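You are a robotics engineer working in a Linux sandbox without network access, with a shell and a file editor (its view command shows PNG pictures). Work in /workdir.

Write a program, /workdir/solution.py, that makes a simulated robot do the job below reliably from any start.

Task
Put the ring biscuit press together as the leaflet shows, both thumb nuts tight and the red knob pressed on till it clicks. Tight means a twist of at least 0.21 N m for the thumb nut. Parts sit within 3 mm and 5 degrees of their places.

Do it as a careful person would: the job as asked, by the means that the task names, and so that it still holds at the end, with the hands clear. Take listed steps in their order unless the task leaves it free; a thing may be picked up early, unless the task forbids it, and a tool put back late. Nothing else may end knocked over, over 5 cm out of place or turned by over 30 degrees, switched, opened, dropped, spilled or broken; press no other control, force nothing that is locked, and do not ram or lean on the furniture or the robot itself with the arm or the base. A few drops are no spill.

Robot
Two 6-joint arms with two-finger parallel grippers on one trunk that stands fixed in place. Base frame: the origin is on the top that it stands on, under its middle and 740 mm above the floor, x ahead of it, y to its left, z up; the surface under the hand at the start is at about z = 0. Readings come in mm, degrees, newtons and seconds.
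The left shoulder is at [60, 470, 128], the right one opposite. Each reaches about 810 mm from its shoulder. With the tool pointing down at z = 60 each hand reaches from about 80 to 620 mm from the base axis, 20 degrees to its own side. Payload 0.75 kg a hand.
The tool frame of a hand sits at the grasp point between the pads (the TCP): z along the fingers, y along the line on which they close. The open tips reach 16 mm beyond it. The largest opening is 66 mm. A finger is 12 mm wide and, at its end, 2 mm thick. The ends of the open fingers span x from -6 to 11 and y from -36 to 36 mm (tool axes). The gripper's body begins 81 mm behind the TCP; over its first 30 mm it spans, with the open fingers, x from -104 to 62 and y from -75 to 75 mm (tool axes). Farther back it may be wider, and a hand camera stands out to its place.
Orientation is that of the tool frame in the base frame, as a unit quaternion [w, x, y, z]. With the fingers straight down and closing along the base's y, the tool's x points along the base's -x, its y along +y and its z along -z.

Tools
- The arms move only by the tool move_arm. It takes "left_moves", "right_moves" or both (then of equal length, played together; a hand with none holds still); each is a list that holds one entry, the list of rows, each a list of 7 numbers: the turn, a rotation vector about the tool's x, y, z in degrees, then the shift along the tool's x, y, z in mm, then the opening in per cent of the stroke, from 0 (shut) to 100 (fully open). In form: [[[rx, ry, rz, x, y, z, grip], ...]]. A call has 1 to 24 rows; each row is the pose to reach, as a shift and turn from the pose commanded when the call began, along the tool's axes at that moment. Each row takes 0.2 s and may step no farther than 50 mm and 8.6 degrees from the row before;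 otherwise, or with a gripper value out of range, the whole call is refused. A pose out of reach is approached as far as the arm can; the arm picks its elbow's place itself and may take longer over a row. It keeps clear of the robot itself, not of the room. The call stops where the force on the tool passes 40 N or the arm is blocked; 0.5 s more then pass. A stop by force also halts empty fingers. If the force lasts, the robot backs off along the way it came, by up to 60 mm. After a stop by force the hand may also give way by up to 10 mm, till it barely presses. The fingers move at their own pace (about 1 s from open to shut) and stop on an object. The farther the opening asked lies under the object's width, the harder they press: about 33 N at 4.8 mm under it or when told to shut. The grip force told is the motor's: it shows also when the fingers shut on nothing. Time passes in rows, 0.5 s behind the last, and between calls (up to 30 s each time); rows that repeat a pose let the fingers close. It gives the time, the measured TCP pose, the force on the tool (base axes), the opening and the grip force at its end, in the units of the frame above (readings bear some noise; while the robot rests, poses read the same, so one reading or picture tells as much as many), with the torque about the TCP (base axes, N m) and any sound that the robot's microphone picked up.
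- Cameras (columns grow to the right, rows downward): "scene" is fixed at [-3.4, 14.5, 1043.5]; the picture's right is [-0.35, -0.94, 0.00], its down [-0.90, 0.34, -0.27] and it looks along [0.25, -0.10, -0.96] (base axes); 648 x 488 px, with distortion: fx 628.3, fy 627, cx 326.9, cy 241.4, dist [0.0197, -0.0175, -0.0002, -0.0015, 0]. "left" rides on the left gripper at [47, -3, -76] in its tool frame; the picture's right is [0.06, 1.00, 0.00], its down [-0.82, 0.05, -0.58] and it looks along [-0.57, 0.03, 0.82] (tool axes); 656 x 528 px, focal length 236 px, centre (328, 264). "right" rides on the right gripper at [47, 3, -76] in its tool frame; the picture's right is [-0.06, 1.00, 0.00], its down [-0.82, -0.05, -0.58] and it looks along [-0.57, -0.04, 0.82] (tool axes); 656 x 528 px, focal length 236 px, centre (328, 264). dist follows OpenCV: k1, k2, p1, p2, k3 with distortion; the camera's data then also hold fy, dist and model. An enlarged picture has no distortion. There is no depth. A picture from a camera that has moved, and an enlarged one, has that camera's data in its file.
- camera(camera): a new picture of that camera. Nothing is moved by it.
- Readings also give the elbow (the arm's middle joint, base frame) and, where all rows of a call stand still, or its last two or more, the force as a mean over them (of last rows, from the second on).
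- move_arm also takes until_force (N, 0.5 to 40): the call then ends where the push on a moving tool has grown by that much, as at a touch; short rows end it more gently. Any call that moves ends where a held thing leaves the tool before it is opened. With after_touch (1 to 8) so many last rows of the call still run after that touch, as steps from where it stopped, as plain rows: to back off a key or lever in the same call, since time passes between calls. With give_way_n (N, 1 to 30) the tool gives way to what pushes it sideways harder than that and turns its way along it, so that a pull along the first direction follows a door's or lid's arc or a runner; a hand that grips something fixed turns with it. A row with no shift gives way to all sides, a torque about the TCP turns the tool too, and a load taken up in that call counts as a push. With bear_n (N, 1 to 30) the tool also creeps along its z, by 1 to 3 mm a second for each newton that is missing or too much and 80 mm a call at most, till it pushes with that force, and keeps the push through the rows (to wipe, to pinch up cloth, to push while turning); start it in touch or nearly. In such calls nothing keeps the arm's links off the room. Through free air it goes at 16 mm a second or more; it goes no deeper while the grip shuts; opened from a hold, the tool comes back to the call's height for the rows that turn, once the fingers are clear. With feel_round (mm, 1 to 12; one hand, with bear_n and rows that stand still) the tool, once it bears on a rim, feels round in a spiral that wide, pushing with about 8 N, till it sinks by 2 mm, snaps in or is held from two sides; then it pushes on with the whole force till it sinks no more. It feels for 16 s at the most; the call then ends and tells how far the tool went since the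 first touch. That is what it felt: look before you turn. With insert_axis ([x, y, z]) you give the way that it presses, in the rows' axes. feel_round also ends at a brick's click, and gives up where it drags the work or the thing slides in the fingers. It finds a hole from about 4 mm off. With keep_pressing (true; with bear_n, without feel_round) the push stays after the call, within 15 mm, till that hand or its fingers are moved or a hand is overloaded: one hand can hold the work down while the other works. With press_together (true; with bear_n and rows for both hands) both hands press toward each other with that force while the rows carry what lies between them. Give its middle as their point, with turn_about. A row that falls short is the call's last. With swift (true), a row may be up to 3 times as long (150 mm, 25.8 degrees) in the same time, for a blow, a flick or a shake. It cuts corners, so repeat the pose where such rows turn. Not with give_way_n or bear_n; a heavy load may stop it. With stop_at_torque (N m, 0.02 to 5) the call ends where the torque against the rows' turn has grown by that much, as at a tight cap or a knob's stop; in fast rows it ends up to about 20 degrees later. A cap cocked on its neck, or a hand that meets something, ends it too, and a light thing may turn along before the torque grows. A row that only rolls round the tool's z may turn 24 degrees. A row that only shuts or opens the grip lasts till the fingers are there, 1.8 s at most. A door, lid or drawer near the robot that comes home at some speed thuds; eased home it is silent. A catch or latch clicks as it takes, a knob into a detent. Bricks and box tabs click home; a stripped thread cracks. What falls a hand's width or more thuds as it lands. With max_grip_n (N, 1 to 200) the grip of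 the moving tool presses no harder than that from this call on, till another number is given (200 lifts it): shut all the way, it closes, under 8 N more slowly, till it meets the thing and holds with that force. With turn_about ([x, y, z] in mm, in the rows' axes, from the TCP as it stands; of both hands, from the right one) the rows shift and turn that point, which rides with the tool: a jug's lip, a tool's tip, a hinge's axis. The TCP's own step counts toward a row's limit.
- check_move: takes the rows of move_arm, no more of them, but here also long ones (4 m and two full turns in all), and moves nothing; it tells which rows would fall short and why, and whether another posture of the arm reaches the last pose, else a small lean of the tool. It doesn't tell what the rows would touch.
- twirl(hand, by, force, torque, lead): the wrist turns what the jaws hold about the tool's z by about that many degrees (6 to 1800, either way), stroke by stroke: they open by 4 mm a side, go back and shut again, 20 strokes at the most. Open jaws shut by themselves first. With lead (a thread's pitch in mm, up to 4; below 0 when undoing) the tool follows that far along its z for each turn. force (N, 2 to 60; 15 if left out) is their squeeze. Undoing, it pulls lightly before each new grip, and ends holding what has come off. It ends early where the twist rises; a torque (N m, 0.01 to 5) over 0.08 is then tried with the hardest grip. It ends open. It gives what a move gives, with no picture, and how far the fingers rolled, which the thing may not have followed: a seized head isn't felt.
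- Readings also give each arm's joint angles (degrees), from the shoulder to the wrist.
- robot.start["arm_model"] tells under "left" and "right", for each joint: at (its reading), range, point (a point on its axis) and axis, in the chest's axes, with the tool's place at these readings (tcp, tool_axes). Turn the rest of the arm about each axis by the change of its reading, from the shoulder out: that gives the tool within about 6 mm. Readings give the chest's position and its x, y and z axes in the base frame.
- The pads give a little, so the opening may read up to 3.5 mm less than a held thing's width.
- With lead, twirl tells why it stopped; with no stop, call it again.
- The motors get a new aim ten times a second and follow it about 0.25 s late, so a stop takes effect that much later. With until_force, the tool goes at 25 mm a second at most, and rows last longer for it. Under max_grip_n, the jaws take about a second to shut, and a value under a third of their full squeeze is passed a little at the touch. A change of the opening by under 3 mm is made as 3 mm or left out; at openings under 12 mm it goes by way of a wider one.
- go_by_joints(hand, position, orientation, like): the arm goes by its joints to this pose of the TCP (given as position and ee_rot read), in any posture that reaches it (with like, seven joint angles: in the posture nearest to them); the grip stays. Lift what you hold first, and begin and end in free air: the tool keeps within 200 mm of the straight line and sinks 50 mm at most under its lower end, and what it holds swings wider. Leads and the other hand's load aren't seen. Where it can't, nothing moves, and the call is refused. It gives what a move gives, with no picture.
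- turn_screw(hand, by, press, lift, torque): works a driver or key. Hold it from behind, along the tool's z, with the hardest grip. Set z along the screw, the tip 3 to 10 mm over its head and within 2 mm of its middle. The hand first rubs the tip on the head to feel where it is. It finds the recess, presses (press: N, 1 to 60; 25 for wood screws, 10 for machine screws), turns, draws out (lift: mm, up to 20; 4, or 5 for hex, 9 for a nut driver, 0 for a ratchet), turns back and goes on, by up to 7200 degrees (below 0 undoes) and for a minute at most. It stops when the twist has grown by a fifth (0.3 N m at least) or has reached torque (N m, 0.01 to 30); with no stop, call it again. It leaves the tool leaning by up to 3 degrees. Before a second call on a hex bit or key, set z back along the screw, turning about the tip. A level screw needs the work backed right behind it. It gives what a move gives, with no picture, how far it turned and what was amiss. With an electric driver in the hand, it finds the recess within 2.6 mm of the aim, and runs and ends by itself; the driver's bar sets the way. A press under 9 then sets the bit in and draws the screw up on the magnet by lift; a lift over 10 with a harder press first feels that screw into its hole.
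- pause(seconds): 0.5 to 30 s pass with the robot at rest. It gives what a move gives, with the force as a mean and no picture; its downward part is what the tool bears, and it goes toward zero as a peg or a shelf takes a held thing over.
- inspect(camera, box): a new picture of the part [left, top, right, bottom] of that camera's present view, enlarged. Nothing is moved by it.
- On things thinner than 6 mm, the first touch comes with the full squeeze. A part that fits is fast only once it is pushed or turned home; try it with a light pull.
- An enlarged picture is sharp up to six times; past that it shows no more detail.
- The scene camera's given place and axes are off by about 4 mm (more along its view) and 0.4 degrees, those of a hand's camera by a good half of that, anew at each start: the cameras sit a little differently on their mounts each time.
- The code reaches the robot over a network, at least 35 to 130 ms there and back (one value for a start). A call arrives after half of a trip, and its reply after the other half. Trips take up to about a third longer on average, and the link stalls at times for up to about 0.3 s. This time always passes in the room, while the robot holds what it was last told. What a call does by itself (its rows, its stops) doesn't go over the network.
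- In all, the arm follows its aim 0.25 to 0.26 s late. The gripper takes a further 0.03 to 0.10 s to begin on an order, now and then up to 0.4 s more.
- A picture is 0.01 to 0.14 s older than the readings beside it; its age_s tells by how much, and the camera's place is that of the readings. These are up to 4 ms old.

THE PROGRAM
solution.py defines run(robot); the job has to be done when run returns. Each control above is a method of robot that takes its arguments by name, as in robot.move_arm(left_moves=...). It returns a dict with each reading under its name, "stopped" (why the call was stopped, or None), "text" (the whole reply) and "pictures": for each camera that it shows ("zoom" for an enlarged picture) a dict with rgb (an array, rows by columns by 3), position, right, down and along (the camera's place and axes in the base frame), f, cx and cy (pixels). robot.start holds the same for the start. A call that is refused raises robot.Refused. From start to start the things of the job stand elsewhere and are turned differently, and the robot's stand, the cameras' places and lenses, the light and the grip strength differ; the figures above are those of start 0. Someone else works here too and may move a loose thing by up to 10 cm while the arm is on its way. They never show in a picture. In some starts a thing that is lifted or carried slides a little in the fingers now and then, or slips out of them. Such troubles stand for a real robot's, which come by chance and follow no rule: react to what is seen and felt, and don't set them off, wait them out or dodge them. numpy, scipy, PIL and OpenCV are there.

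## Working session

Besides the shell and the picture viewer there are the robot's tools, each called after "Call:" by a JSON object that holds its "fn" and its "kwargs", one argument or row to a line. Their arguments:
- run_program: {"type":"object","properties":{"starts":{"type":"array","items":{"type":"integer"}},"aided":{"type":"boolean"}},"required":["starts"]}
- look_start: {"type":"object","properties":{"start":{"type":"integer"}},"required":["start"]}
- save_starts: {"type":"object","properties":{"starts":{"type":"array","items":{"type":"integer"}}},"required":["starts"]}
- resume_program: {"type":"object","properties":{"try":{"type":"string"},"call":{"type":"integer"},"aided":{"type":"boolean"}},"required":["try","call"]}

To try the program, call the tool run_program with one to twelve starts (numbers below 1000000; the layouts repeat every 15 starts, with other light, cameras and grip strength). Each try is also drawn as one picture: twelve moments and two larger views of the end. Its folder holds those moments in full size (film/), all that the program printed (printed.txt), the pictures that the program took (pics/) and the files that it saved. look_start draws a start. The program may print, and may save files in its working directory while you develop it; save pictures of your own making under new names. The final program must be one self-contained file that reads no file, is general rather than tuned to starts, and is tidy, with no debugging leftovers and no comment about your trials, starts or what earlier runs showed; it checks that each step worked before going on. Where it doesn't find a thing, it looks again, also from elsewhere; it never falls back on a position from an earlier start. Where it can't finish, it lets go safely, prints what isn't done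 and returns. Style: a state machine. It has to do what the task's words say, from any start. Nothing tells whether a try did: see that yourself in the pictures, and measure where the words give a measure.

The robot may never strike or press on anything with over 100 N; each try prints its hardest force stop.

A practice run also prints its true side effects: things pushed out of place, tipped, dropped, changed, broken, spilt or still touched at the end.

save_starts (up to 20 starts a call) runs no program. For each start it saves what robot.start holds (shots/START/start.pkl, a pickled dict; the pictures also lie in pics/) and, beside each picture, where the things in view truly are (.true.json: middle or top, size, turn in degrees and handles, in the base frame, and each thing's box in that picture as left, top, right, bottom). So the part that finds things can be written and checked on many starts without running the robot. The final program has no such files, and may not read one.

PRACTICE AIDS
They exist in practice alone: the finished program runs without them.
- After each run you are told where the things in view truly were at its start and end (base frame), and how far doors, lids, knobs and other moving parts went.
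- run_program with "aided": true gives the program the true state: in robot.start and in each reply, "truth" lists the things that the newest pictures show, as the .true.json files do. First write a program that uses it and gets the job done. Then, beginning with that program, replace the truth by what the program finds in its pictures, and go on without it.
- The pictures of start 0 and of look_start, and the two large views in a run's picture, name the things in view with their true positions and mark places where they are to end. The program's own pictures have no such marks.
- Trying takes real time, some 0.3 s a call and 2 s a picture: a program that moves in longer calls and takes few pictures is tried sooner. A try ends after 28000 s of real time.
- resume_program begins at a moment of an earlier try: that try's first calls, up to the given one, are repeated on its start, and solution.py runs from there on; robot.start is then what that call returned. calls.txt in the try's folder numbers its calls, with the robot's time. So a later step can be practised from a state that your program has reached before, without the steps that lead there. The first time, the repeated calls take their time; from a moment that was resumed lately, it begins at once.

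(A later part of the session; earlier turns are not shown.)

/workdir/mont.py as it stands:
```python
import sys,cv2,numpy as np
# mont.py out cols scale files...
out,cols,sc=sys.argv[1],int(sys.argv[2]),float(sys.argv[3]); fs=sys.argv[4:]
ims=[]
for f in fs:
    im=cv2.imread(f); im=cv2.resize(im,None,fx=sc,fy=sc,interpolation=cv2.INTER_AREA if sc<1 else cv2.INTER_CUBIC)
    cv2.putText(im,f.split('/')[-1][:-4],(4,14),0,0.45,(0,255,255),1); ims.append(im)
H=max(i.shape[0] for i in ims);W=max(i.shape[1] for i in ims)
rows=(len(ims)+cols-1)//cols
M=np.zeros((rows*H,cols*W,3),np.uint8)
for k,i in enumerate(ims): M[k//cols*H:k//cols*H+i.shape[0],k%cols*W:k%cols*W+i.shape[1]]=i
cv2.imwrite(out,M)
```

```bash
cd /workdir && sed -n 315,400p runs/023_start47/log.txt | grep -v "    move" | cut -c1-260; ls runs/023_start47/*.jpg | xargs -n1 basename | tr '\n' ' '
```

```text
[187 353s 1155] STATE verify ('plunger', 0)
[189 353s 1159]   fit f044_verify_stand ['right'] score 0.78 n 570 shift [-0.17  0.18  0.12] turn [ 0.09 -0.06  0.03] sd [0.11 0.14 0.35 0.11 0.12 0.14]
[189 353s 1160]   fit f045_verify_stand ['left'] score 0.63 n 528 shift [ 0.18 -0.21 -0.56] turn [ 0.05 -0.03 -0.08] sd [0.52 0.33 0.56 0.11 0.13 0.12]
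[189 353s 1160]   fit f044_verify_plunger ['right', 'left'] score 0.70 n 153 shift [ 0.67 -0.41  0.46] turn [ 0.12 -0.03 -0.  ] sd [0.28 0.26 0.3  0.36 0.38 1.5 ]
[189 353s 1160]   placed [ -0.71  -0.27 104.96] tilt 0.1
[189 353s 1160] STATE choose ('plunger', 0)
[189 353s 1160] STATE tick_off ('plunger', 0)
[189 353s 1160] STATE choose ('plunger', 0)
[189 353s 1162]   plan sleeve [343. 281.  51.] tilt 1 left seat cost 2.3 pad [ 0.  0. 68.] lean 52 pick q [ -5.   4. 132. -64.  62. 130.] put q [-44.  39.  59. -53.  72.  86.] at [366.54 -47.22  85.  ]
[189 353s 1162] STATE reach ('sleeve', -1)
[191 364s 1178] STATE inspect_part ('sleeve', -1)
[193 364s 1182]   fit f047_inspect_part_sleeve ['left'] score 0.59 n 103 shift [ 2.12 -2.41 -1.66] turn [0.71 0.4  0.01] sd [0.49 2.07 0.43 1.42 0.78 5.  ]
[193 364s 1182]   weigh sleeve [345. 278.  49.] tilt 1 q 0.26 g 0.5
[193 364s 1184]   find sleeve sleeve [341. 281.  51.] tilt 173 q 0.33 g 0.7 left
[193 364s 1184] TROUBLE inspect_part the sleeve is not where it seemed to be
[193 364s 1184] STATE recover ('sleeve', -1)
[193 364s 1184] STATE survey ('sleeve', -1)
[212 373s 1238]   fit f048_survey_stand ['scene'] score 0.70 n 828 shift [-0.4   0.12  0.08] turn [-0.12 -0.24 -0.02] sd [0.55 0.13 1.44 0.08 0.11 0.12]
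[212 373s 1240]   fit f049_survey_stand ['left'] score 0.61 n 490 shift [ 2.68 -0.03  1.02] turn [-0.05 -0.07  0.22] sd [0.31 1.3  0.79 0.3  0.19 0.29]
[212 373s 1241]   fit f050_survey_stand ['right'] score 0.67 n 332 shift [ 0.78 -0.08  0.77] turn [ 0.11  0.   -0.05] sd [0.38 1.34 0.84 0.33 0.18 0.39]
[212 373s 1242]   weigh leaflet [534.  15. 137.] tilt 1 q 0.84 g 10.5
[212 373s 1243]   weigh board [ 269. -236.   -1.] tilt 0 q 0.89 g 12.6
[212 373s 1243]   weigh board [271. 266.   2.] tilt 0 q 0.88 g 11.1
[212 373s 1243]   weigh knob [ 445. -241.   12.] tilt 179 q 0.65 g 4.8
[212 373s 1244]   weigh bridge [280. 281.  16.] tilt 2 q 0.89 g 8.5
[212 373s 1244]   weigh sleeve [345. 342.  51.] tilt 1 q 0.84 g 5.5
[212 373s 1244]   weigh nut [289. 163.  17.] tilt 4 q 0.71 g 3.4
[212 373s 1245]   weigh nut [375. 166.  17.] tilt 2 q 0.70 g 4.7
[212 373s 1249]   find sleeve sleeve [345. 282.  50.] tilt 1 q 0.84 g 2.0 scene
[212 373s 1249]   world: stand [321.  -6. 100.] tilt 0; dish [321.  -6.  28.] tilt 0; yoke [321.  -6.  80.] tilt 0; cup [321.  -5.  83.] tilt 1; die [321.  -5.  90.] tilt 1; barrel [321.  -5. 124.] tilt 0; plunger [321.  -6. 169.] tilt 0; knob [ 444. -241.   1
[212 373s 1250] STATE audit ('sleeve', -1)
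[214 373s 1271]   fit f051_audit_stand ['left'] score 0.63 n 629 shift [-0.11 -0.03  0.41] turn [ 0.02 -0.11 -0.07] sd [0.18 0.99 0.56 0.18 0.11 0.18]
[214 373s 1271]   fit f052_audit_stand ['right'] score 0.72 n 394 shift [-0.01 -0.54  0.21] turn [0.08 0.05 0.07] sd [0.26 1.03 0.63 0.21 0.11 0.27]
[214 373s 1272]   fit f051_audit_plunger ['left', 'right'] score 0.69 n 132 shift [-0.01 -0.05  0.03] turn [0.15 0.17 0.  ] sd [0.25 1.04 0.36 1.1  0.4  1.5 ]
[214 373s 1272] STATE search ('sleeve', -1)
[214 373s 1272] STATE choose ('sleeve', -1)
[214 373s 1274]   plan sleeve [345. 282.  51.] tilt 1 left seat cost 2.3 pad [ 0.  0. 68.] lean 52 pick q [ -5.   4. 133. -65.  61. 129.] put q [-44.  39.  59. -53.  72.  86.] at [366.54 -47.22  85.  ]
[214 373s 1274] STATE reach ('sleeve', -1)
[215 393s 1282] STATE inspect_part ('sleeve', -1)
[217 393s 1287]   fit f054_inspect_part_sleeve ['left'] score 0.66 n 102 shift [-0.51  2.48 -2.26] turn [10.39  0.86  0.17] sd [0.58 2.16 0.44 1.02 1.26 4.92]
[217 393s 1287]   weigh sleeve [345. 284.  48.] tilt 10 q 0.34 g 0.4
[217 393s 1288]   find sleeve sleeve [340. 277.  51.] tilt 179 q 0.22 g 0.1 left
[218 393s 1292]   fit f055_inspect_part_sleeve ['left'] score 0.53 n 110 shift [ 2.42  0.22 -1.4 ] turn [ 1.37  3.19 -0.05] sd [0.15 1.91 0.34 1.05 0.28 4.99]
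[218 393s 1292]   weigh sleeve [343. 277.  49.] tilt 176 q 0.25 g 0.2
[218 393s 1292] TROUBLE inspect_part the sleeve is not where it seemed to be
[218 393s 1292] STATE recover ('sleeve', -1)
[218 393s 1292] STATE survey ('sleeve', -1)
[236 399s 1335]   fit f056_survey_stand ['scene'] score 0.70 n 827 shift [-0.39  0.13  0.07] turn [-0.14 -0.25 -0.01] sd [0.55 0.13 1.44 0.08 0.11 0.12]
[236 399s 1336]   fit f057_survey_stand ['left'] score 0.60 n 520 shift [ 0.13  0.03 -0.12] turn [-0.04  0.03  0.02] sd [0.27 1.2  0.73 0.29 0.18 0.27]
[236 399s 1337]   fit f058_survey_stand ['right'] score 0.66 n 332 shift [ 0.05 -0.2  -0.03] turn [ 0.04  0.03 -0.01] sd [0.35 1.21 0.78 0.31 0.18 0.37]
[236 399s 1338]   weigh leaflet [534.  15. 137.] tilt 1 q 0.84 g 10.1
[236 399s 1339]   weigh board [ 269. -236.   -1.] tilt 0 q 0.89 g 12.6
[236 399s 1339]   weigh board [271. 266.   2.] tilt 0 q 0.89 g 12.3
[236 399s 1340]   weigh knob [ 444. -241.   12.] tilt 179 q 0.65 g 3.9
[236 399s 1340]   weigh bridge [280. 281.  16.] tilt 3 q 0.89 g 8.2
[236 399s 1341]   weigh sleeve [345. 342.  50.] tilt 1 q 0.84 g 5.5
[236 399s 1341]   weigh nut [289. 163.  16.] tilt 3 q 0.74 g 3.5
[236 399s 1341]   weigh nut [375. 166.  17.] tilt 2 q 0.71 g 4.8
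[236 399s 1346]   find sleeve sleeve [345. 282.  51.] tilt 179 q 0.83 g 0.8 scene
[236 399s 1346]   world: stand [321.  -6. 100.] tilt 0; dish [321.  -6.  28.] tilt 0; yoke [321.  -6.  80.] tilt 0; cup [321.  -5.  83.] tilt 1; die [321.  -5.  90.] tilt 1; barrel [321.  -5. 124.] tilt 0; plunger [321.  -6. 169.] tilt 0; knob [ 444. -241.   1
[236 399s 1346] STATE audit ('sleeve', -1)
[238 399s 1366]   fit f059_audit_stand ['left'] score 0.64 n 647 shift [-0.25  0.18 -0.07] turn [ 0.08 -0.09 -0.08] sd [0.16 0.93 0.53 0.17 0.1  0.17]
[238 399s 1367]   fit f060_audit_stand ['right'] score 0.71 n 393 shift [-0.01 -0.38  0.13] turn [ 0.03 -0.01  0.11] sd [0.26 1.   0.61 0.21 0.11 0.27]
[238 399s 1367]   fit f059_audit_plunger ['left', 'right'] score 0.71 n 132 shift [-0.05 -0.    0.04] turn [ 0.05 -0.01 -0.  ] sd [0.24 1.04 0.35 1.09 0.39 1.5 ]
[238 399s 1367] STATE search ('sleeve', -1)
[238 399s 1367] STATE choose ('sleeve', -1)
[238 399s 1369]   plan sleeve [345. 282.  51.] tilt 179 left seat cost 2.3 pad [ 0.  0. 68.] lean 52 pick q [ -5.   4. 132. -64.  61. 130.] put q [-44.  39.  59. -53.  72.  86.] at [366.54 -47.22  85.  ]
[238 399s 1369] STATE reach ('sleeve', -1)
[239 420s 1378] STATE inspect_part ('sleeve', -1)
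[241 420s 1384]   fit f062_inspect_part_sleeve ['left'] score 0.65 n 100 shift [-0.45 -3.66 -1.75] turn [-0.61  0.68 -0.01] sd [0.5  1.78 0.34 0.84 0.75 5.  ]
[241 420s 1384]   weigh sleeve [345. 278.  49.] tilt 179 q 0.34 g 0.2
[241 420s 1386]   find sleeve sleeve [342. 296.  52.] tilt 5 q 0.44 g 0.2 left
[242 420s 1390]   fit f063_inspect_part_sleeve ['left'] score 0.61 n 121 shift [ 0.46  0.08 -1.05] turn [ 6.37  0.1  -0.13] sd [0.13 1.57 0.35 0.78 1.04 4.9 ]
[242 420s 1390]   weigh sleeve [343. 296.  51.] tilt 12 q 0.48 g 0.3
[242 420s 1391] STATE grasp ('sleeve', -1)
f002_survey_stand.jpg f003_survey_stand.jpg f005_inspect_part_dish.jpg f006_check_hold_dish.jpg f007_align_dish.jpg f007_align_stand.jpg f008_align_stand.jpg f009_verify_dish.jpg f009_verify_stand.jpg f010_verify_stand.jpg f012_inspect_part_yoke.jpg f013_check_hold_yoke.jpg f014_align_stand.jpg f014_align_yoke.jpg f015_align_stand.jpg f016_verify_stand.jpg f016_verify_yoke.jpg f017_verify_stand.jpg f019_inspect_part_cup.jpg f020_check_hold_cup.jpg f021_align_cup.jpg f021_align_stand.jpg f022_align_stand.jpg f023_verify_cup.jpg f023_verify_stand.jpg f024_verify_stand.jpg f026_inspect_part_die.jpg f027_check_hold_die.jpg f028_align_die.jpg f028_align_stand.jpg f029_align_stand.jpg f030_verify_die.jpg f030_verify_stand.jpg f031_verify_stand.jpg f033_inspect_part_barrel.jpg f034_check_hold_barrel.jpg f035_align_barrel.jpg f035_align_stand.jpg f036_align_stand.jpg f037_verify_barrel.jpg f037_verify_stand.jpg f038_verify_stand.jpg f040_inspect_part_plunger.jpg f041_check_hold_plunger.jpg f042_align_plunger.jpg f042_align_stand.jpg f043_align_stand.jpg f044_verify_plunger.jpg f044_verify_stand.jpg f045_verify_stand.jpg f047_inspect_part_sleeve.jpg f048_survey_stand.jpg f049_survey_stand.jpg f050_survey_stand.jpg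 f051_audit_plunger.jpg f051_audit_stand.jpg f052_audit_stand.jpg f054_inspect_part_sleeve.jpg f055_inspect_part_sleeve.jpg f056_survey_stand.jpg f057_survey_stand.jpg f058_survey_stand.jpg f059_audit_plunger.jpg f059_audit_stand.jpg f060_audit_stand.jpg f062_inspect_part_sleeve.jpg f063_inspect_part_sleeve.jpg f064_check_hold_sleeve.jpg f065_align_sleeve.jpg f065_align_stand.jpg f066_align_stand.jpg f067_verify_sleeve.jpg f067_verify_stand.jpg f068_verify_stand.jpg f070_inspect_part_sleeve.jpg f071_check_hold_sleeve.jpg f072_align_sleeve.jpg f072_align_stand.jpg f073_align_stand.jpg f074_verify_sleeve.jpg f074_verify_stand.jpg f075_verify_stand.jpg f077_inspect_part_bridge.jpg f078_check_hold_bridge.jpg f079_align_bridge.jpg f079_align_stand.jpg f080_align_stand.jpg f081_verify_bridge.jpg f081_verify_stand.jpg f082_verify_stand.jpg f084_inspect_part_nut.jpg f085_inspect_part_nut.jpg f086_check_hold_nut.jpg f087_align_nut.jpg f087_align_stand.jpg f088_align_stand.jpg f089_verify_nut.jpg f089_verify_stand.jpg f090_verify_stand.jpg f091_reach_nut_stand.jpg f092_check_nut_nut.jpg f092_check_nut_stand.jpg f093_check_nut_stand.jpg f095_inspect_part_nut.jpg f096_check_hold_nut.jpg f097_align_nut.jpg f097_align_stand.jpg f098_align_stand.jpg f099_align_nut.jpg f099_align_stand.jpg f100_align_stand.jpg f101_verify_nut.jpg f101_verify_stand.jpg f102_verify_stand.jpg f103_reach_nut_stand.jpg f104_check_nut_nut.jpg f104_check_nut_stand.jpg f105_check_nut_stand.jpg f107_inspect_part_knob.jpg f108_inspect_part_knob.jpg f109_check_hold_knob.jpg f110_put_down_knob.jpg f111_survey_stand.jpg f112_survey_stand.jpg f113_survey_stand.jpg f115_inspect_part_knob.jpg f116_check_hold_knob.jpg f117_align_knob.jpg f117_align_stand.jpg f118_align_stand.jpg f119_verify_knob.jpg f119_verify_stand.jpg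 f120_verify_stand.jpg f121_press_knob_stand.jpg stock_001_scene.jpg stock_002_left.jpg stock_003_right.jpg stock_048_scene.jpg stock_049_left.jpg stock_050_right.jpg stock_056_scene.jpg stock_057_left.jpg stock_058_right.jpg stock_111_scene.jpg stock_112_left.jpg stock_113_right.jpg 
```

```bash
cd /workdir && grep -n "STOPPED" -B8 -A12 runs/023_start47/log.txt | cut -c1-260; ls runs/023_start47/film runs/023_start47/*.png
```

```text
825-[510 944s 2605]   fit f110_put_down_knob ['right'] score 0.24 n 227 shift [  3.24  -5.02 -10.47] turn [ -6.86 -18.51  -1.6 ] sd [0.1  0.13 0.52 2.51 0.97 3.1 ]
826-[510 944s 2605]   fit f110_put_down_knob ['right'] score 0.32 n 181 shift [  3.19  -3.49 -22.34] turn [-0.43 -6.96  0.2 ] sd [0.12 0.18 0.57 1.8  1.22 3.92]
827-[511 956s 2621]    move r 6 to [ 446.69 -278.96   30.73] err [-1.05  0.15  0.88] [ 0.04 -0.32 -0.18] F [-3.9  0.4  0.7] w 40.3
828-[512 957s 2623]    move r 3 to [ 446.69 -278.96   21.23] err [0.21 0.48 2.25] [-0.06  0.06 -0.25] F [-6.8 -2.9  3.1] w 40.3
829-[514 960s 2627]    move r 6 to [ 472.27 -284.99   59.53] err [ 0.21  0.52 -0.13] [ 0.24 -0.05  0.1 ] F [-6.8 -1.8  0.2] w 50.0
830-[514 960s 2627] STATE choose ('knob', 0)
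831-[514 960s 2628]   plan knob [ 450. -280.   22.] tilt 95 right seat cost 0.7 pad [ 0.  0. 21.] lean 52 pick q [ 43.  16. 123. -69.  38. -65.] put q [ 53.   5.  95.  34.  36. -44.] at [320.61  -5.58 222.  ]
832-[514 960s 2628] STATE reach ('knob', 0)
833:[515 964s 2633] STOPPED stopped in row 5 (right hand): the force on the tool passed its limit at 54 N (the readings are from after the stop); the commanded pose is now the measured one
834-[515 964s 2633]    move r 43 to [ 412.83 -269.35   58.11] err [ 77.73 -73.29  24.42] [   6.11   -1.43 -176.76] F [7.  1.3 3.4] w 58.3
835-[515 964s 2633] TROUBLE reach the right arm: stopped in row 5 (right hand): the force on the tool passed its limit at 54 N (the readings are from after the stop); the commanded pose is now the measured one
836-[515 964s 2633] STATE recover ('knob', 0)
837-[515 964s 2633] STATE survey ('knob', 0)
838-[516 969s 2640]    move l 20 to [290.04 419.74 290.52] err [-3.7   4.05  3.66] [-1.   -0.93  0.23] F [3.9 0.8 4.2] w 38.5
839-[517 975s 2647]    move r 21 to [ 290.04 -419.74  290.52] err [-8.12 -0.94  0.62] [-0.11 -2.06 -0.89] F [ 3.2 -0.6  3.7] w 58.3
840-[534 975s 2676]   fit f111_survey_stand ['scene'] score 0.69 n 840 shift [-0.3   0.22 -0.57] turn [-0.1  -0.38 -0.01] sd [0.55 0.14 1.46 0.08 0.09 0.11]
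841-[534 975s 2678]   fit f112_survey_stand ['left'] score 0.66 n 669 shift [ 1.62 -1.32  0.94] turn [-0.14 -0.11 -0.01] sd [0.25 0.97 0.53 0.23 0.16 0.27]
842-[534 975s 2680]   fit f113_survey_stand ['right'] score 0.73 n 727 shift [ 1.22  0.65 -0.11] turn [ 0.09  0.02 -0.01] sd [0.21 0.88 0.47 0.21 0.13 0.27]
843-[534 975s 2682]   weigh leaflet [534.  15. 137.] tilt 1 q 0.86 g 15.8
844-[534 975s 2682]   weigh board [ 269. -236.   -1.] tilt 0 q 0.88 g 12.7
845-[534 975s 2683]   weigh board [271. 266.   3.] tilt 0 q 0.91 g 13.4
runs/023_start47/film.png

runs/023_start47/film:
00_0s.png
01_57s.png
02_102s.png
03_129s.png
04_195s.png
05_245s.png
06_349s.png
07_445s.png
08_614s.png
09_760s.png
10_993s.png
11_1064s.png
```

```bash
cd /workdir && R=runs/023_start47; python mont.py view/m.png 3 0.8 $R/f047_inspect_part_sleeve.jpg $R/f054_inspect_part_sleeve.jpg $R/f055_inspect_part_sleeve.jpg $R/f062_inspect_part_sleeve.jpg $R/f063_inspect_part_sleeve.jpg $R/f064_check_hold_sleeve.jpg; sed -n 400,430p $R/log.txt | cut -c1-220
```

```text
[245 426s 1399]    move l 1 to [343.17 290.98  75.72] err [ 1.12 -0.43  0.07] [ 0.04 -0.14 -0.15] F [-5.  1.  1.] w 33.8
[246 427s 1402] STATE lift ('sleeve', -1)
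[247 429s 1406]    move l 7 to [344.78 290.23 125.89] err [-1.05  0.23  0.62] [-0.22  0.17 -0.5 ] F [-0.4 -0.7 -3.4] w 16.2
[247 429s 1406] STATE check_hold ('sleeve', -1)
[248 429s 1409]   fit f064_check_hold_sleeve ['left'] score 0.48 n 164 shift [-1.14 -4.21  1.79] turn [-15.99  -1.6    0.1 ] sd [0.18 1.37 0.44 0.87 0.44 4.98]
[248 429s 1409]   fit f064_check_hold_sleeve ['left'] score 0.76 n 156 shift [  0.29 -16.21   5.97] turn [-12.02  -1.5    0.29] sd [0.1  0.59 0.23 0.61 0.19 3.  ]
[248 429s 1410]   fit f064_check_hold_sleeve ['left'] score 0.44 n 172 shift [ 1.64 -6.66 12.63] turn [-3.74 -2.11 -0.23] sd [0.12 0.97 0.26 0.86 0.52 2.97]
[248 429s 1410]   fit f064_check_hold_sleeve ['left'] score 0.32 n 168 shift [-0.79 -1.06 -0.6 ] turn [ 0.16 -0.23 -0.05] sd [0.17 1.55 0.64 1.41 0.69 2.94]
[248 429s 1410]   in hand: pad [-10.18   0.27  68.81] axis [-0.65 -0.03 -0.76]
[248 429s 1410] STATE carry ('sleeve', -1)
[249 435s 1424]    move l 15 to [368.96 -37.32 280.81] err [ 3.2  -0.08 -1.57] [ 0.73 -0.31  1.38] F [-9.2  9.1 -6.2] w 16.2
[250 441s 1438]    move r 23 to [230.59 -50.53 323.98] err [-4.89  3.86 -1.84] [-0.   -0.54  0.39] F [-0.6 -7.  -4.2] w 65.9
[250 441s 1438] STATE align ('sleeve', -1)
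[252 441s 1442]   fit f065_align_stand ['left'] score 0.63 n 152 shift [-0.2  -0.44 -0.99] turn [-0.04 -0.16 -0.1 ] sd [0.55 0.74 0.73 0.24 0.32 0.44]
[252 441s 1443]   fit f066_align_stand ['right'] score 0.70 n 660 shift [ 0.04 -0.02 -0.24] turn [-0.03 -0.05  0.  ] sd [0.31 0.1  0.36 0.08 0.1  0.15]
[252 441s 1443]   fit f065_align_sleeve ['left', 'right'] score 0.67 n 182 shift [0.08 0.87 0.74] turn [ 0.07 -0.39 -0.07] sd [0.86 0.31 0.24 0.39 0.39 4.71]
[252 441s 1444]   fit f065_align_sleeve ['left', 'right'] score 0.66 n 182 shift [0.47 0.79 7.34] turn [-0.15 -0.21 -0.  ] sd [0.22 0.21 0.24 0.4  0.43 3.  ]
[252 441s 1444]   fit f065_align_sleeve ['left', 'right'] score 0.62 n 181 shift [ 0.66  0.67 13.91] turn [-0.2  -0.16  0.  ] sd [0.23 0.22 0.21 0.44 0.45 3.  ]
[252 441s 1445]   fit f065_align_sleeve ['left', 'right'] score 0.49 n 178 shift [0.89 1.1  0.28] turn [-0.24 -0.78 -0.01] sd [0.23 0.23 0.44 0.45 0.53 3.  ]
[252 441s 1445]   in hand: pad [-9.3   0.35 68.09] axis [-0.65 -0.04 -0.76]
[252 441s 1445] STATE insert ('sleeve', -1)
[253 445s 1451]    move l 1 to [368.65 -38.15 274.09] err [ 1.86 -1.79 -7.87] [0.49 0.26 0.17] F [ 9.7 -9.6  5.5] w 16.2
[254 446s 1453]    move l 1 to [368.65 -38.15 272.59] err [ 0.09  0.6  -2.37] [0.33 0.22 0.03] F [ 10.  -10.2   4.1] w 16.2
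[255 447s 1455]    move l 1 to [368.65 -38.15 271.59] err [-0.01  0.5  -1.06] [0.33 0.22 0.03] F [ 2.4 -1.7 -0.7] w 16.2
[256 448s 1457]    move l 1 to [368.65 -38.15 271.09] err [ 0.13 -0.75 -0.24] [-0.34 -0.05  0.16] F [ 6.5 -6.7  3. ] w 16.2
[257 449s 1458]    move l 1 to [368.65 -38.15 270.59] err [0.58 0.48 1.48] [ 0.05 -0.27  0.3 ] F [-6.9  7.2 -5.2] w 16.2
[258 451s 1461]    move l 3 to [368.65 -38.15 261.09] err [ 0.21  0.14 -0.69] [-0.09 -0.23 -0.01] F [ 6.3 -7.3  2.3] w 16.2
[258 451s 1461]   gate 115 offset [0. 0. 0.] height 107.3 True
[259 452s 1462]    move l 1 to [368.65 -38.15 256.09] err [ 0.38 -0.3  -0.96] [-0.08 -0.24 -0.02] F [ 9.8 -9.4  4.8] w 16.2
[260 452s 1465]    move l 1 to [368.65 -38.15 254.59] err [-1.29  0.11  0.61] [-0.05  0.21 -0.18] F [ 3.  -2.   0.2] w 16.2
[261 454s 1467]    move l 1 to [368.65 -38.15 253.59] err [-1.29  0.21  1.81] [-0.05  0.22 -0.18] F [-3.7  3.5 -2.8] w 16.2
```

View /workdir/view/m.png

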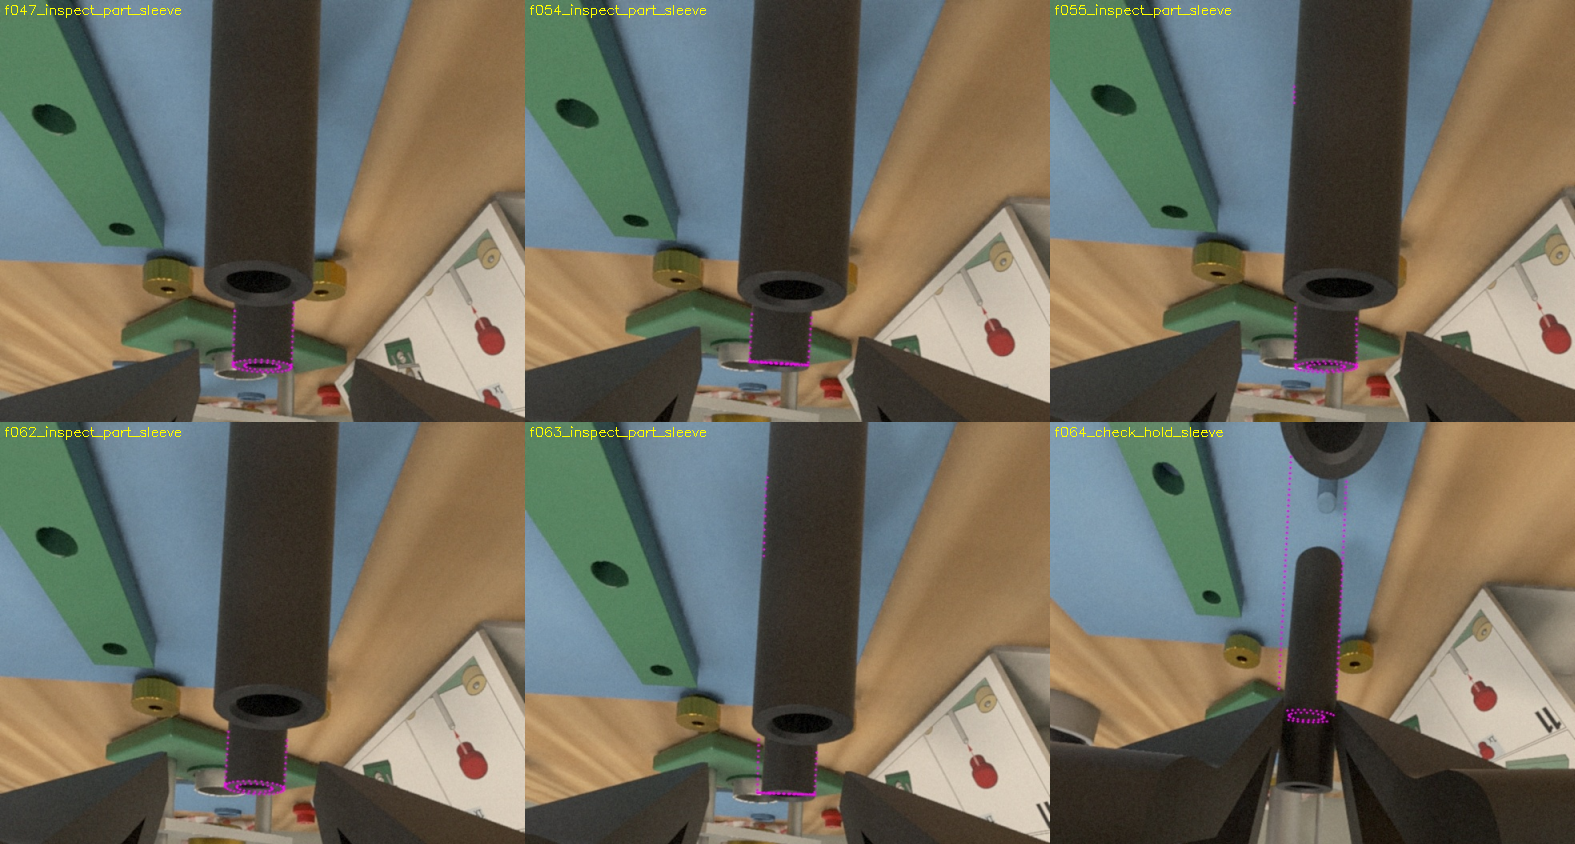

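```bash
cd /workdir && R=runs/023_start38; sed -n 305,440p $R/log.txt | grep -v "    move" | grep -v "weigh \(leaflet\|board\)" | cut -c1-200
```

```text
[187 341s 1118]   fit f042_verify_stand ['left'] score 0.62 n 1035 shift [-0.19 -0.2   0.  ] turn [-0.04 -0.04 -0.02] sd [0.18 0.06 0.17 0.05 0.09 0.1 ]
[187 341s 1119]   fit f041_verify_barrel ['right', 'left'] score 0.66 n 338 shift [0.54 0.69 0.9 ] turn [-0.17  0.03  0.  ] sd [0.18 0.12 0.16 0.2  0.29 1.5 ]
[187 341s 1119]   placed [ 0.51 -0.56 79.9 ] tilt 0.2
[187 341s 1119] STATE choose ('barrel', 0)
[187 341s 1119] STATE tick_off ('barrel', 0)
[187 341s 1119] STATE choose ('barrel', 0)
[187 341s 1119]   plan plunger [ 562. -283.   12.] tilt 96 right seat cost 3.2 pad [ 0.  0. 85.] lean 98 pick q [20. 47. 56. -1. 75. 21.] put q [ 76.  50.  61. -98.  90. 111.] at [393.99  25.07 104.5 
[187 341s 1119] STATE reach ('plunger', 0)
[188 348s 1128] STATE inspect_part ('plunger', 0)
[190 348s 1131]   fit f044_inspect_part_plunger ['right'] score 0.79 n 257 shift [-0.38 -3.2  -0.69] turn [0.03 0.03 0.33] sd [0.07 0.06 0.4  4.97 0.21 0.51]
[190 348s 1131]   weigh plunger [ 561. -286.   11.] tilt 96 q 0.00 g 0.0
[190 348s 1132]   find plunger None
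[190 348s 1132] TROUBLE inspect_part the plunger is not where it seemed to be
[190 348s 1132] STATE recover ('plunger', 0)
[190 348s 1132] STATE survey ('plunger', 0)
[209 361s 1181]   fit f045_survey_stand ['scene'] score 0.72 n 696 shift [ 0.11 -0.13  0.2 ] turn [-0.07  0.    0.07] sd [0.74 1.33 1.67 0.13 0.11 0.13]
[209 361s 1183]   fit f046_survey_stand ['left'] score 0.63 n 485 shift [ 0.6  -0.48  0.68] turn [-0.08 -0.02  0.09] sd [0.39 1.24 0.84 0.26 0.18 0.22]
[209 361s 1184]   fit f047_survey_stand ['right'] score 0.68 n 425 shift [ 0.99  0.08 -0.47] turn [-0.15 -0.24 -0.04] sd [0.38 1.4  0.81 0.25 0.22 0.24]
[209 361s 1187]   weigh knob [ 436. -217.   25.] tilt 2 q 0.66 g 3.9
[209 361s 1188]   weigh bridge [237. 266.  12.] tilt 5 q 0.82 g 9.3
[209 361s 1188]   weigh sleeve [432. 354.  50.] tilt 179 q 0.84 g 7.4
[209 361s 1188]   weigh sleeve [431. 293.  50.] tilt 179 q 0.81 g 2.9
[209 361s 1189]   weigh nut [248. 186.  16.] tilt 2 q 0.73 g 2.0
[209 361s 1189]   weigh nut [473. 198.  11.] tilt 37 q 0.57 g 1.5
[209 361s 1199]   find plunger plunger [ 561. -285.   11.] tilt 96 q 0.71 g 1.6 right
[209 361s 1199]   world: stand [394.  25. 100.] tilt 0; dish [394.  26.  28.] tilt 0; yoke [394.  25.  80.] tilt 0; cup [395.  24.  83.] tilt 0; die [394.  25.  90.] tilt 1; barrel [395.  26. 124.] ti
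[209 361s 1201] STATE audit ('plunger', 0)
[211 361s 1220]   fit f048_audit_stand ['left'] score 0.58 n 833 shift [ 0.13 -0.56  0.14] turn [-0.11 -0.26  0.01] sd [0.19 0.74 0.47 0.08 0.06 0.06]
[211 361s 1221]   fit f049_audit_stand ['right'] score 0.69 n 880 shift [ 0.48  0.13 -0.23] turn [-0.25  0.12  0.17] sd [0.14 0.6  0.33 0.07 0.06 0.07]
[211 361s 1221]   fit f048_audit_barrel ['left', 'right'] score 0.66 n 317 shift [0.02 0.1  0.32] turn [ 0.25  0.13 -0.  ] sd [0.11 0.34 0.11 0.35 0.19 1.5 ]
[211 361s 1221] STATE search ('plunger', 0)
[211 361s 1221] STATE choose ('plunger', 0)
[211 361s 1222]   plan plunger [ 560. -285.   12.] tilt 96 right seat cost 3.2 pad [ 0.  0. 85.] lean 98 pick q [20. 47. 56. -0. 75. 20.] put q [ 76.  50.  61. -98.  90. 111.] at [393.99  25.07 104.5 
[211 361s 1222] STATE reach ('plunger', 0)
[212 388s 1232] STATE inspect_part ('plunger', 0)
[214 388s 1236]   fit f051_inspect_part_plunger ['right'] score 0.80 n 254 shift [ 0.09 -0.73 -0.7 ] turn [-0.02 -0.62 -0.13] sd [0.11 0.07 0.64 4.97 0.22 0.52]
[214 388s 1236]   weigh plunger [ 560. -286.   11.] tilt 96 q 0.71 g 1.3
[214 388s 1237]   find plunger plunger [ 561. -286.   10.] tilt 98 q 0.64 g 0.2 right
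[214 388s 1237] STATE grasp ('plunger', 0)
[218 395s 1248] STATE lift ('plunger', 0)
[219 397s 1253] STATE check_hold ('plunger', 0)
[220 397s 1255]   fit f052_check_hold_plunger ['right'] score 0.62 n 91 shift [-0.15 -0.04 -0.56] turn [-0.01  0.19 -0.09] sd [2.01 0.14 1.28 4.97 1.78 0.59]
[220 397s 1255]   fit f052_check_hold_plunger ['right'] score 0.64 n 91 shift [ 0.52 -0.19  2.02] turn [-0.02 -3.31  0.14] sd [3.05 0.12 1.67 3.   2.32 0.26]
[220 397s 1256]   fit f052_check_hold_plunger ['right'] score 0.44 n 99 shift [ 0.27 -0.5   4.25] turn [-0.07 -7.72  0.47] sd [1.92 0.23 2.35 3.   3.79 0.33]
[220 397s 1256]   in hand: pad [ 0.07  0.04 84.58] axis [-0.99  0.    0.13]
[220 397s 1256] STATE carry ('plunger', 0)
[223 410s 1288] STATE align ('plunger', 0)
[225 410s 1292]   fit f053_align_stand ['right'] score 0.00 n 0 shift [0. 0. 0.] turn [0. 0. 0.] sd None
[225 410s 1292]   fit f053_align_stand ['right'] score 0.00 n 0 shift [0. 0. 0.] turn [0. 0. 0.] sd None
[225 410s 1293]   fit f054_align_stand ['left'] score 0.67 n 506 shift [-0.17  1.35 -0.45] turn [ 0.19 -0.05 -0.  ] sd [0.18 0.69 0.66 0.15 0.13 0.14]
[225 410s 1293]   fit f053_align_plunger ['right', 'left'] score 0.14 n 231 shift [-0.38  0.68  3.09] turn [-3.75  0.92 -0.04] sd [1.51 0.69 0.34 0.7  1.21 4.99]
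[225 410s 1294]   fit f053_align_plunger ['right', 'left'] score 0.13 n 223 shift [-1.56  1.67  0.21] turn [ 2.87  2.31 -0.03] sd [1.23 0.58 0.6  1.09 1.41 3.  ]
[225 410s 1295]   fit f053_align_plunger ['right', 'left'] score 0.15 n 223 shift [0.13 1.72 0.35] turn [1.25 0.63 0.01] sd [1.06 0.29 0.63 0.55 1.18 3.  ]
[225 410s 1296]   fit f053_align_plunger ['right', 'left'] score 0.11 n 235 shift [ 0.38  2.08 -7.19] turn [1.46 0.8  0.01] sd [1.27 0.28 0.9  0.59 1.43 3.  ]
[225 410s 1297]   fit f053_align_plunger ['right', 'left'] score 0.21 n 224 shift [ 0.09  2.24 -6.23] turn [ 1.18 -0.06  0.01] sd [0.74 0.2  0.49 0.52 0.86 3.  ]
[225 410s 1297]   fit f053_align_plunger ['right', 'left'] score 0.23 n 245 shift [  1.73   2.81 -13.26] turn [ 2.16  1.58 -0.  ] sd [0.47 0.21 0.56 0.52 0.53 3.  ]
[225 410s 1299]   fit f053_align_plunger ['right', 'left'] score 0.23 n 247 shift [ 1.44  2.24 -7.4 ] turn [1.09 1.65 0.01] sd [0.46 0.22 0.5  0.53 0.5  3.  ]
[225 410s 1300]   fit f053_align_plunger ['right', 'left'] score 0.24 n 245 shift [-1.61  2.45 -0.11] turn [ 1.09 -2.36  0.03] sd [0.41 0.23 0.53 0.54 0.44 2.99]
[225 410s 1301]   fit f053_align_plunger ['right', 'left'] score 0.21 n 182 shift [-2.22  1.04 12.07] turn [ -5.52 -27.22   0.56] sd [1.09 0.41 0.75 3.48 0.76 1.92]
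[225 410s 1301]   fit f053_align_plunger ['right', 'left'] score 0.21 n 294 shift [ -0.57   1.91 -26.43] turn [ 3.45 19.6  -0.05] sd [0.52 0.22 0.53 3.26 0.93 2.26]
[225 410s 1302]   fit f053_align_plunger ['right', 'left'] score 0.21 n 267 shift [  1.31   0.   -16.58] turn [ 2.37 12.06  0.34] sd [0.68 0.32 0.84 2.97 1.28 2.67]
[225 410s 1303]   fit f053_align_plunger ['right', 'left'] score 0.18 n 255 shift [ -1.29   0.57 -14.62] turn [ 0.09  4.9  -0.67] sd [0.93 0.46 1.   2.67 1.52 2.99]
[225 410s 1303]   fit f053_align_plunger ['right', 'left'] score 0.18 n 285 shift [-2.73  1.58  0.49] turn [ 3.57 -5.41  3.  ] sd [0.68 0.41 0.6  2.38 0.94 3.27]
[225 410s 1304]   fit f053_align_plunger ['right', 'left'] score 0.18 n 273 shift [0.26 0.29 2.4 ] turn [  0.08 -11.35   0.82] sd [0.74 0.44 0.49 1.87 1.   3.58]
[225 410s 1305]   fit f053_align_plunger ['right', 'left'] score 0.16 n 258 shift [15.46 -3.77  0.69] turn [ -7.47 -13.69  -1.29] sd [0.87 0.52 0.5  1.2  1.1  3.86]
[225 410s 1306]   fit f053_align_plunger ['right', 'left'] score 0.15 n 142 shift [-8.48  1.94 20.07] turn [ 7.82 27.42 -1.64] sd [1.06 1.01 0.72 2.74 1.56 3.07]
[225 410s 1307]   fit f053_align_plunger ['right', 'left'] score 0.11 n 233 shift [ 0.53 -0.68 -0.12] turn [ 0.4   0.63 -0.15] sd [1.07 0.3  0.8  2.01 1.45 3.47]
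[225 410s 1308]   fit f053_align_plunger ['right', 'left'] score 0.20 n 118 shift [ 7.44 -2.08  8.04] turn [ 1.78 22.3   4.72] sd [0.36 0.67 0.32 3.68 0.47 1.69]
[225 410s 1308]   fit f053_align_plunger ['right', 'left'] score 0.24 n 134 shift [  7.65  -1.22 -10.48] turn [-1.03 -5.08  0.05] sd [0.3  1.47 0.34 3.36 0.67 2.76]
[225 410s 1309]   fit f053_align_plunger ['right', 'left'] score 0.31 n 66 shift [ 0.31 -0.04  0.54] turn [ 0.08  0.13 -0.18] sd [1.21 0.59 1.1  3.79 0.98 1.17]
[225 410s 1309]   fit f053_align_plunger ['right', 'left'] score 0.22 n 64 shift [-8.19  1.74 -3.99] turn [ -3.74 -20.67  -0.49] sd [1.19 0.4  1.48 3.65 1.   1.63]
[225 410s 1310] TROUBLE align the plunger is not seen in the hand
[225 410s 1310] STATE recover ('plunger', 0)
[225 410s 1310] STATE lift ('plunger', 0)
[226 428s 1338] STATE set_aside ('plunger', 0)
[226 428s 1338] STATE carry ('plunger', 0)
[227 432s 1348] STATE put_down ('plunger', 0)
[228 432s 1350]   fit f055_put_down_plunger ['right'] score 0.20 n 123 shift [ 1.88 -4.87 -0.22] turn [-17.43  -4.82  -0.18] sd [1.58 0.96 0.46 0.86 2.   4.77]
[228 432s 1351]   fit f055_put_down_plunger ['right'] score 0.12 n 83 shift [-0.08  0.21 -0.01] turn [0.02 0.21 0.  ] sd [2.45 2.43 3.82 3.72 3.29 3.  ]
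[228 432s 1351]   fit f055_put_down_plunger ['right'] score 0.13 n 82 shift [-0.05  0.26 -0.01] turn [-0.04  0.23  0.  ] sd [2.44 2.5  3.79 3.74 3.46 3.  ]
[228 432s 1351]   fit f055_put_down_plunger ['right'] score 0.13 n 84 shift [-0.08  0.23 -0.06] turn [-0.14  0.24 -0.  ] sd [2.37 2.53 3.67 3.39 3.09 3.  ]
[228 432s 1352]   fit f055_put_down_plunger ['right'] score 0.14 n 91 shift [ 0.05  0.33 -0.02] turn [-0.27  0.58 -0.  ] sd [2.31 2.55 3.92 4.14 4.   3.  ]
[228 432s 1352]   fit f055_put_down_plunger ['right'] score 0.15 n 96 shift [0.11 0.39 0.01] turn [-0.46  0.79 -0.  ] sd [2.32 2.6  3.94 3.97 3.95 3.  ]
[228 432s 1352]   fit f055_put_down_plunger ['right'] score 0.24 n 117 shift [-0.2  -0.07  0.24] turn [-0.72 -1.53 -0.03] sd [2.21 2.53 2.87 3.06 3.07 3.  ]
[228 432s 1353]   fit f055_put_down_plunger ['right'] score 0.25 n 117 shift [-1.14 -1.2   2.58] turn [ 2.91 -3.67 -0.02] sd [2.22 2.54 2.39 3.08 3.02 2.99]
[228 432s 1353]   fit f055_put_down_plunger ['right'] score 0.47 n 64 shift [-2.44 -3.05  9.69] turn [ 19.81 -19.85  -0.29] sd [1.83 1.77 1.55 2.54 2.47 1.93]
[228 432s 1353]   fit f055_put_down_plunger ['right'] score 0.24 n 144 shift [-0.6   1.43  5.43] turn [ 24.47 -25.8    2.7 ] sd [1.26 1.26 1.2  2.59 2.77 1.6 ]
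[228 432s 1354]   fit f055_put_down_plunger ['right'] score 0.10 n 161 shift [ 0.41 -0.57 -9.86] turn [-9.98  8.34 -1.57] sd [1.83 1.61 3.68 3.89 3.98 2.67]
[228 432s 1354]   fit f055_put_down_plunger ['right'] score 0.16 n 152 shift [-5.66 -6.1  -6.58] turn [-3.68  7.8   2.3 ] sd [0.5  0.64 2.01 2.52 2.69 3.18]
[228 432s 1354]   fit f055_put_down_plunger ['right'] score 0.12 n 139 shift [ 1.17  0.96 -0.71] turn [ 1.08 -0.96  0.06] sd [0.76 0.86 1.66 2.46 2.3  3.39]
[228 432s 1355]   fit f055_put_down_plunger ['right'] score 0.14 n 107 shift [-11.49 -12.68  15.42] turn [-26.22  18.46   1.03] sd [1.89 1.34 1.86 2.31 3.11 3.84]
[228 432s 1355]   fit f055_put_down_plunger ['right'] score 0.15 n 54 shift [-9.24 -9.68 25.18] turn [-30.27  27.87   1.08] sd [2.1  1.76 1.64 2.74 3.13 3.26]
[228 432s 1355]   fit f055_put_down_plunger ['right'] score 0.24 n 49 shift [-6.25 -6.37 19.89] turn [-32.02  32.1    0.13] sd [1.18 1.03 0.58 2.53 2.56 2.43]
[228 432s 1356]   fit f055_put_down_plunger ['right'] score 0.13 n 94 shift [-0.53 -0.6   0.89] turn [ 0.82 -0.79 -0.01] sd [1.15 1.11 1.49 2.15 2.21 3.5 ]
[228 432s 1356]   fit f055_put_down_plunger ['right'] score 0.00 n 0 shift [0. 0. 0.] turn [0. 0. 0.] sd None
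[228 432s 1356]   fit f055_put_down_plunger ['right'] score 0.00 n 0 shift [0. 0. 0.] turn [0. 0. 0.] sd None
[228 432s 1356]   fit f055_put_down_plunger ['right'] score 0.49 n 32 shift [-0.14 -0.24  0.01] turn [ 0.16 -0.13 -0.09] sd [3.05 2.81 4.19 3.   2.96 1.2 ]
[228 432s 1356]   fit f055_put_down_plunger ['right'] score 0.20 n 58 shift [ 5.32  4.42 -7.19] turn [ 17.01 -17.58   0.78] sd [0.75 0.59 0.7  2.6  2.66 1.86]
[233 450s 1388] STATE survey ('plunger', 0)
[252 459s 1441]   fit f056_survey_stand ['scene'] score 0.71 n 689 shift [ 0.13 -0.18  0.1 ] turn [-0.09 -0.01  0.07] sd [0.75 1.34 1.69 0.13 0.11 0.13]
[252 459s 1443]   fit f057_survey_stand ['left'] score 0.64 n 481 shift [ 0.58 -0.49  0.4 ] turn [-0.04  0.02  0.05] sd [0.37 1.2  0.84 0.26 0.18 0.21]
[252 459s 1444]   fit f058_survey_stand ['right'] score 0.67 n 403 shift [ 0.23 -0.39 -0.43] turn [-0.16 -0.12 -0.02] sd [0.37 1.39 0.8  0.26 0.23 0.25]
[252 459s 1447]   weigh knob [ 436. -217.   25.] tilt 1 q 0.71 g 4.4
[252 459s 1447]   weigh bridge [237. 266.  12.] tilt 5 q 0.83 g 7.9
[252 459s 1448]   weigh plunger [195.   5.  64.] tilt 0 q 0.00 g -2.4
[252 459s 1448]   weigh sleeve [432. 353.  49.] tilt 179 q 0.84 g 7.2
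[252 459s 1448]   weigh sleeve [431. 293.  50.] tilt 179 q 0.81 g 3.0
[252 459s 1448]   weigh nut [248. 186.  16.] tilt 2 q 0.74 g 2.1
[252 459s 1449]   weigh nut [473. 198.  11.] tilt 37 q 0.53 g 1.3
[252 459s 1454]   find plunger plunger [200.  11.  11.] tilt 96 q 0.55 g 2.5 scene
[252 459s 1454]   world: stand [394.  25. 100.] tilt 0; dish [394.  26.  28.] tilt 0; yoke [394.  25.  80.] tilt 0; cup [395.  24.  83.] tilt 0; die [394.  25.  90.] tilt 1; barrel [395.  26. 124.] ti
[252 459s 1455] STATE audit ('plunger', 0)
[254 459s 1475]   fit f059_audit_stand ['left'] score 0.58 n 831 shift [ 0.28 -0.63  0.04] turn [-0.08 -0.2   0.01] sd [0.19 0.75 0.48 0.09 0.06 0.06]
```

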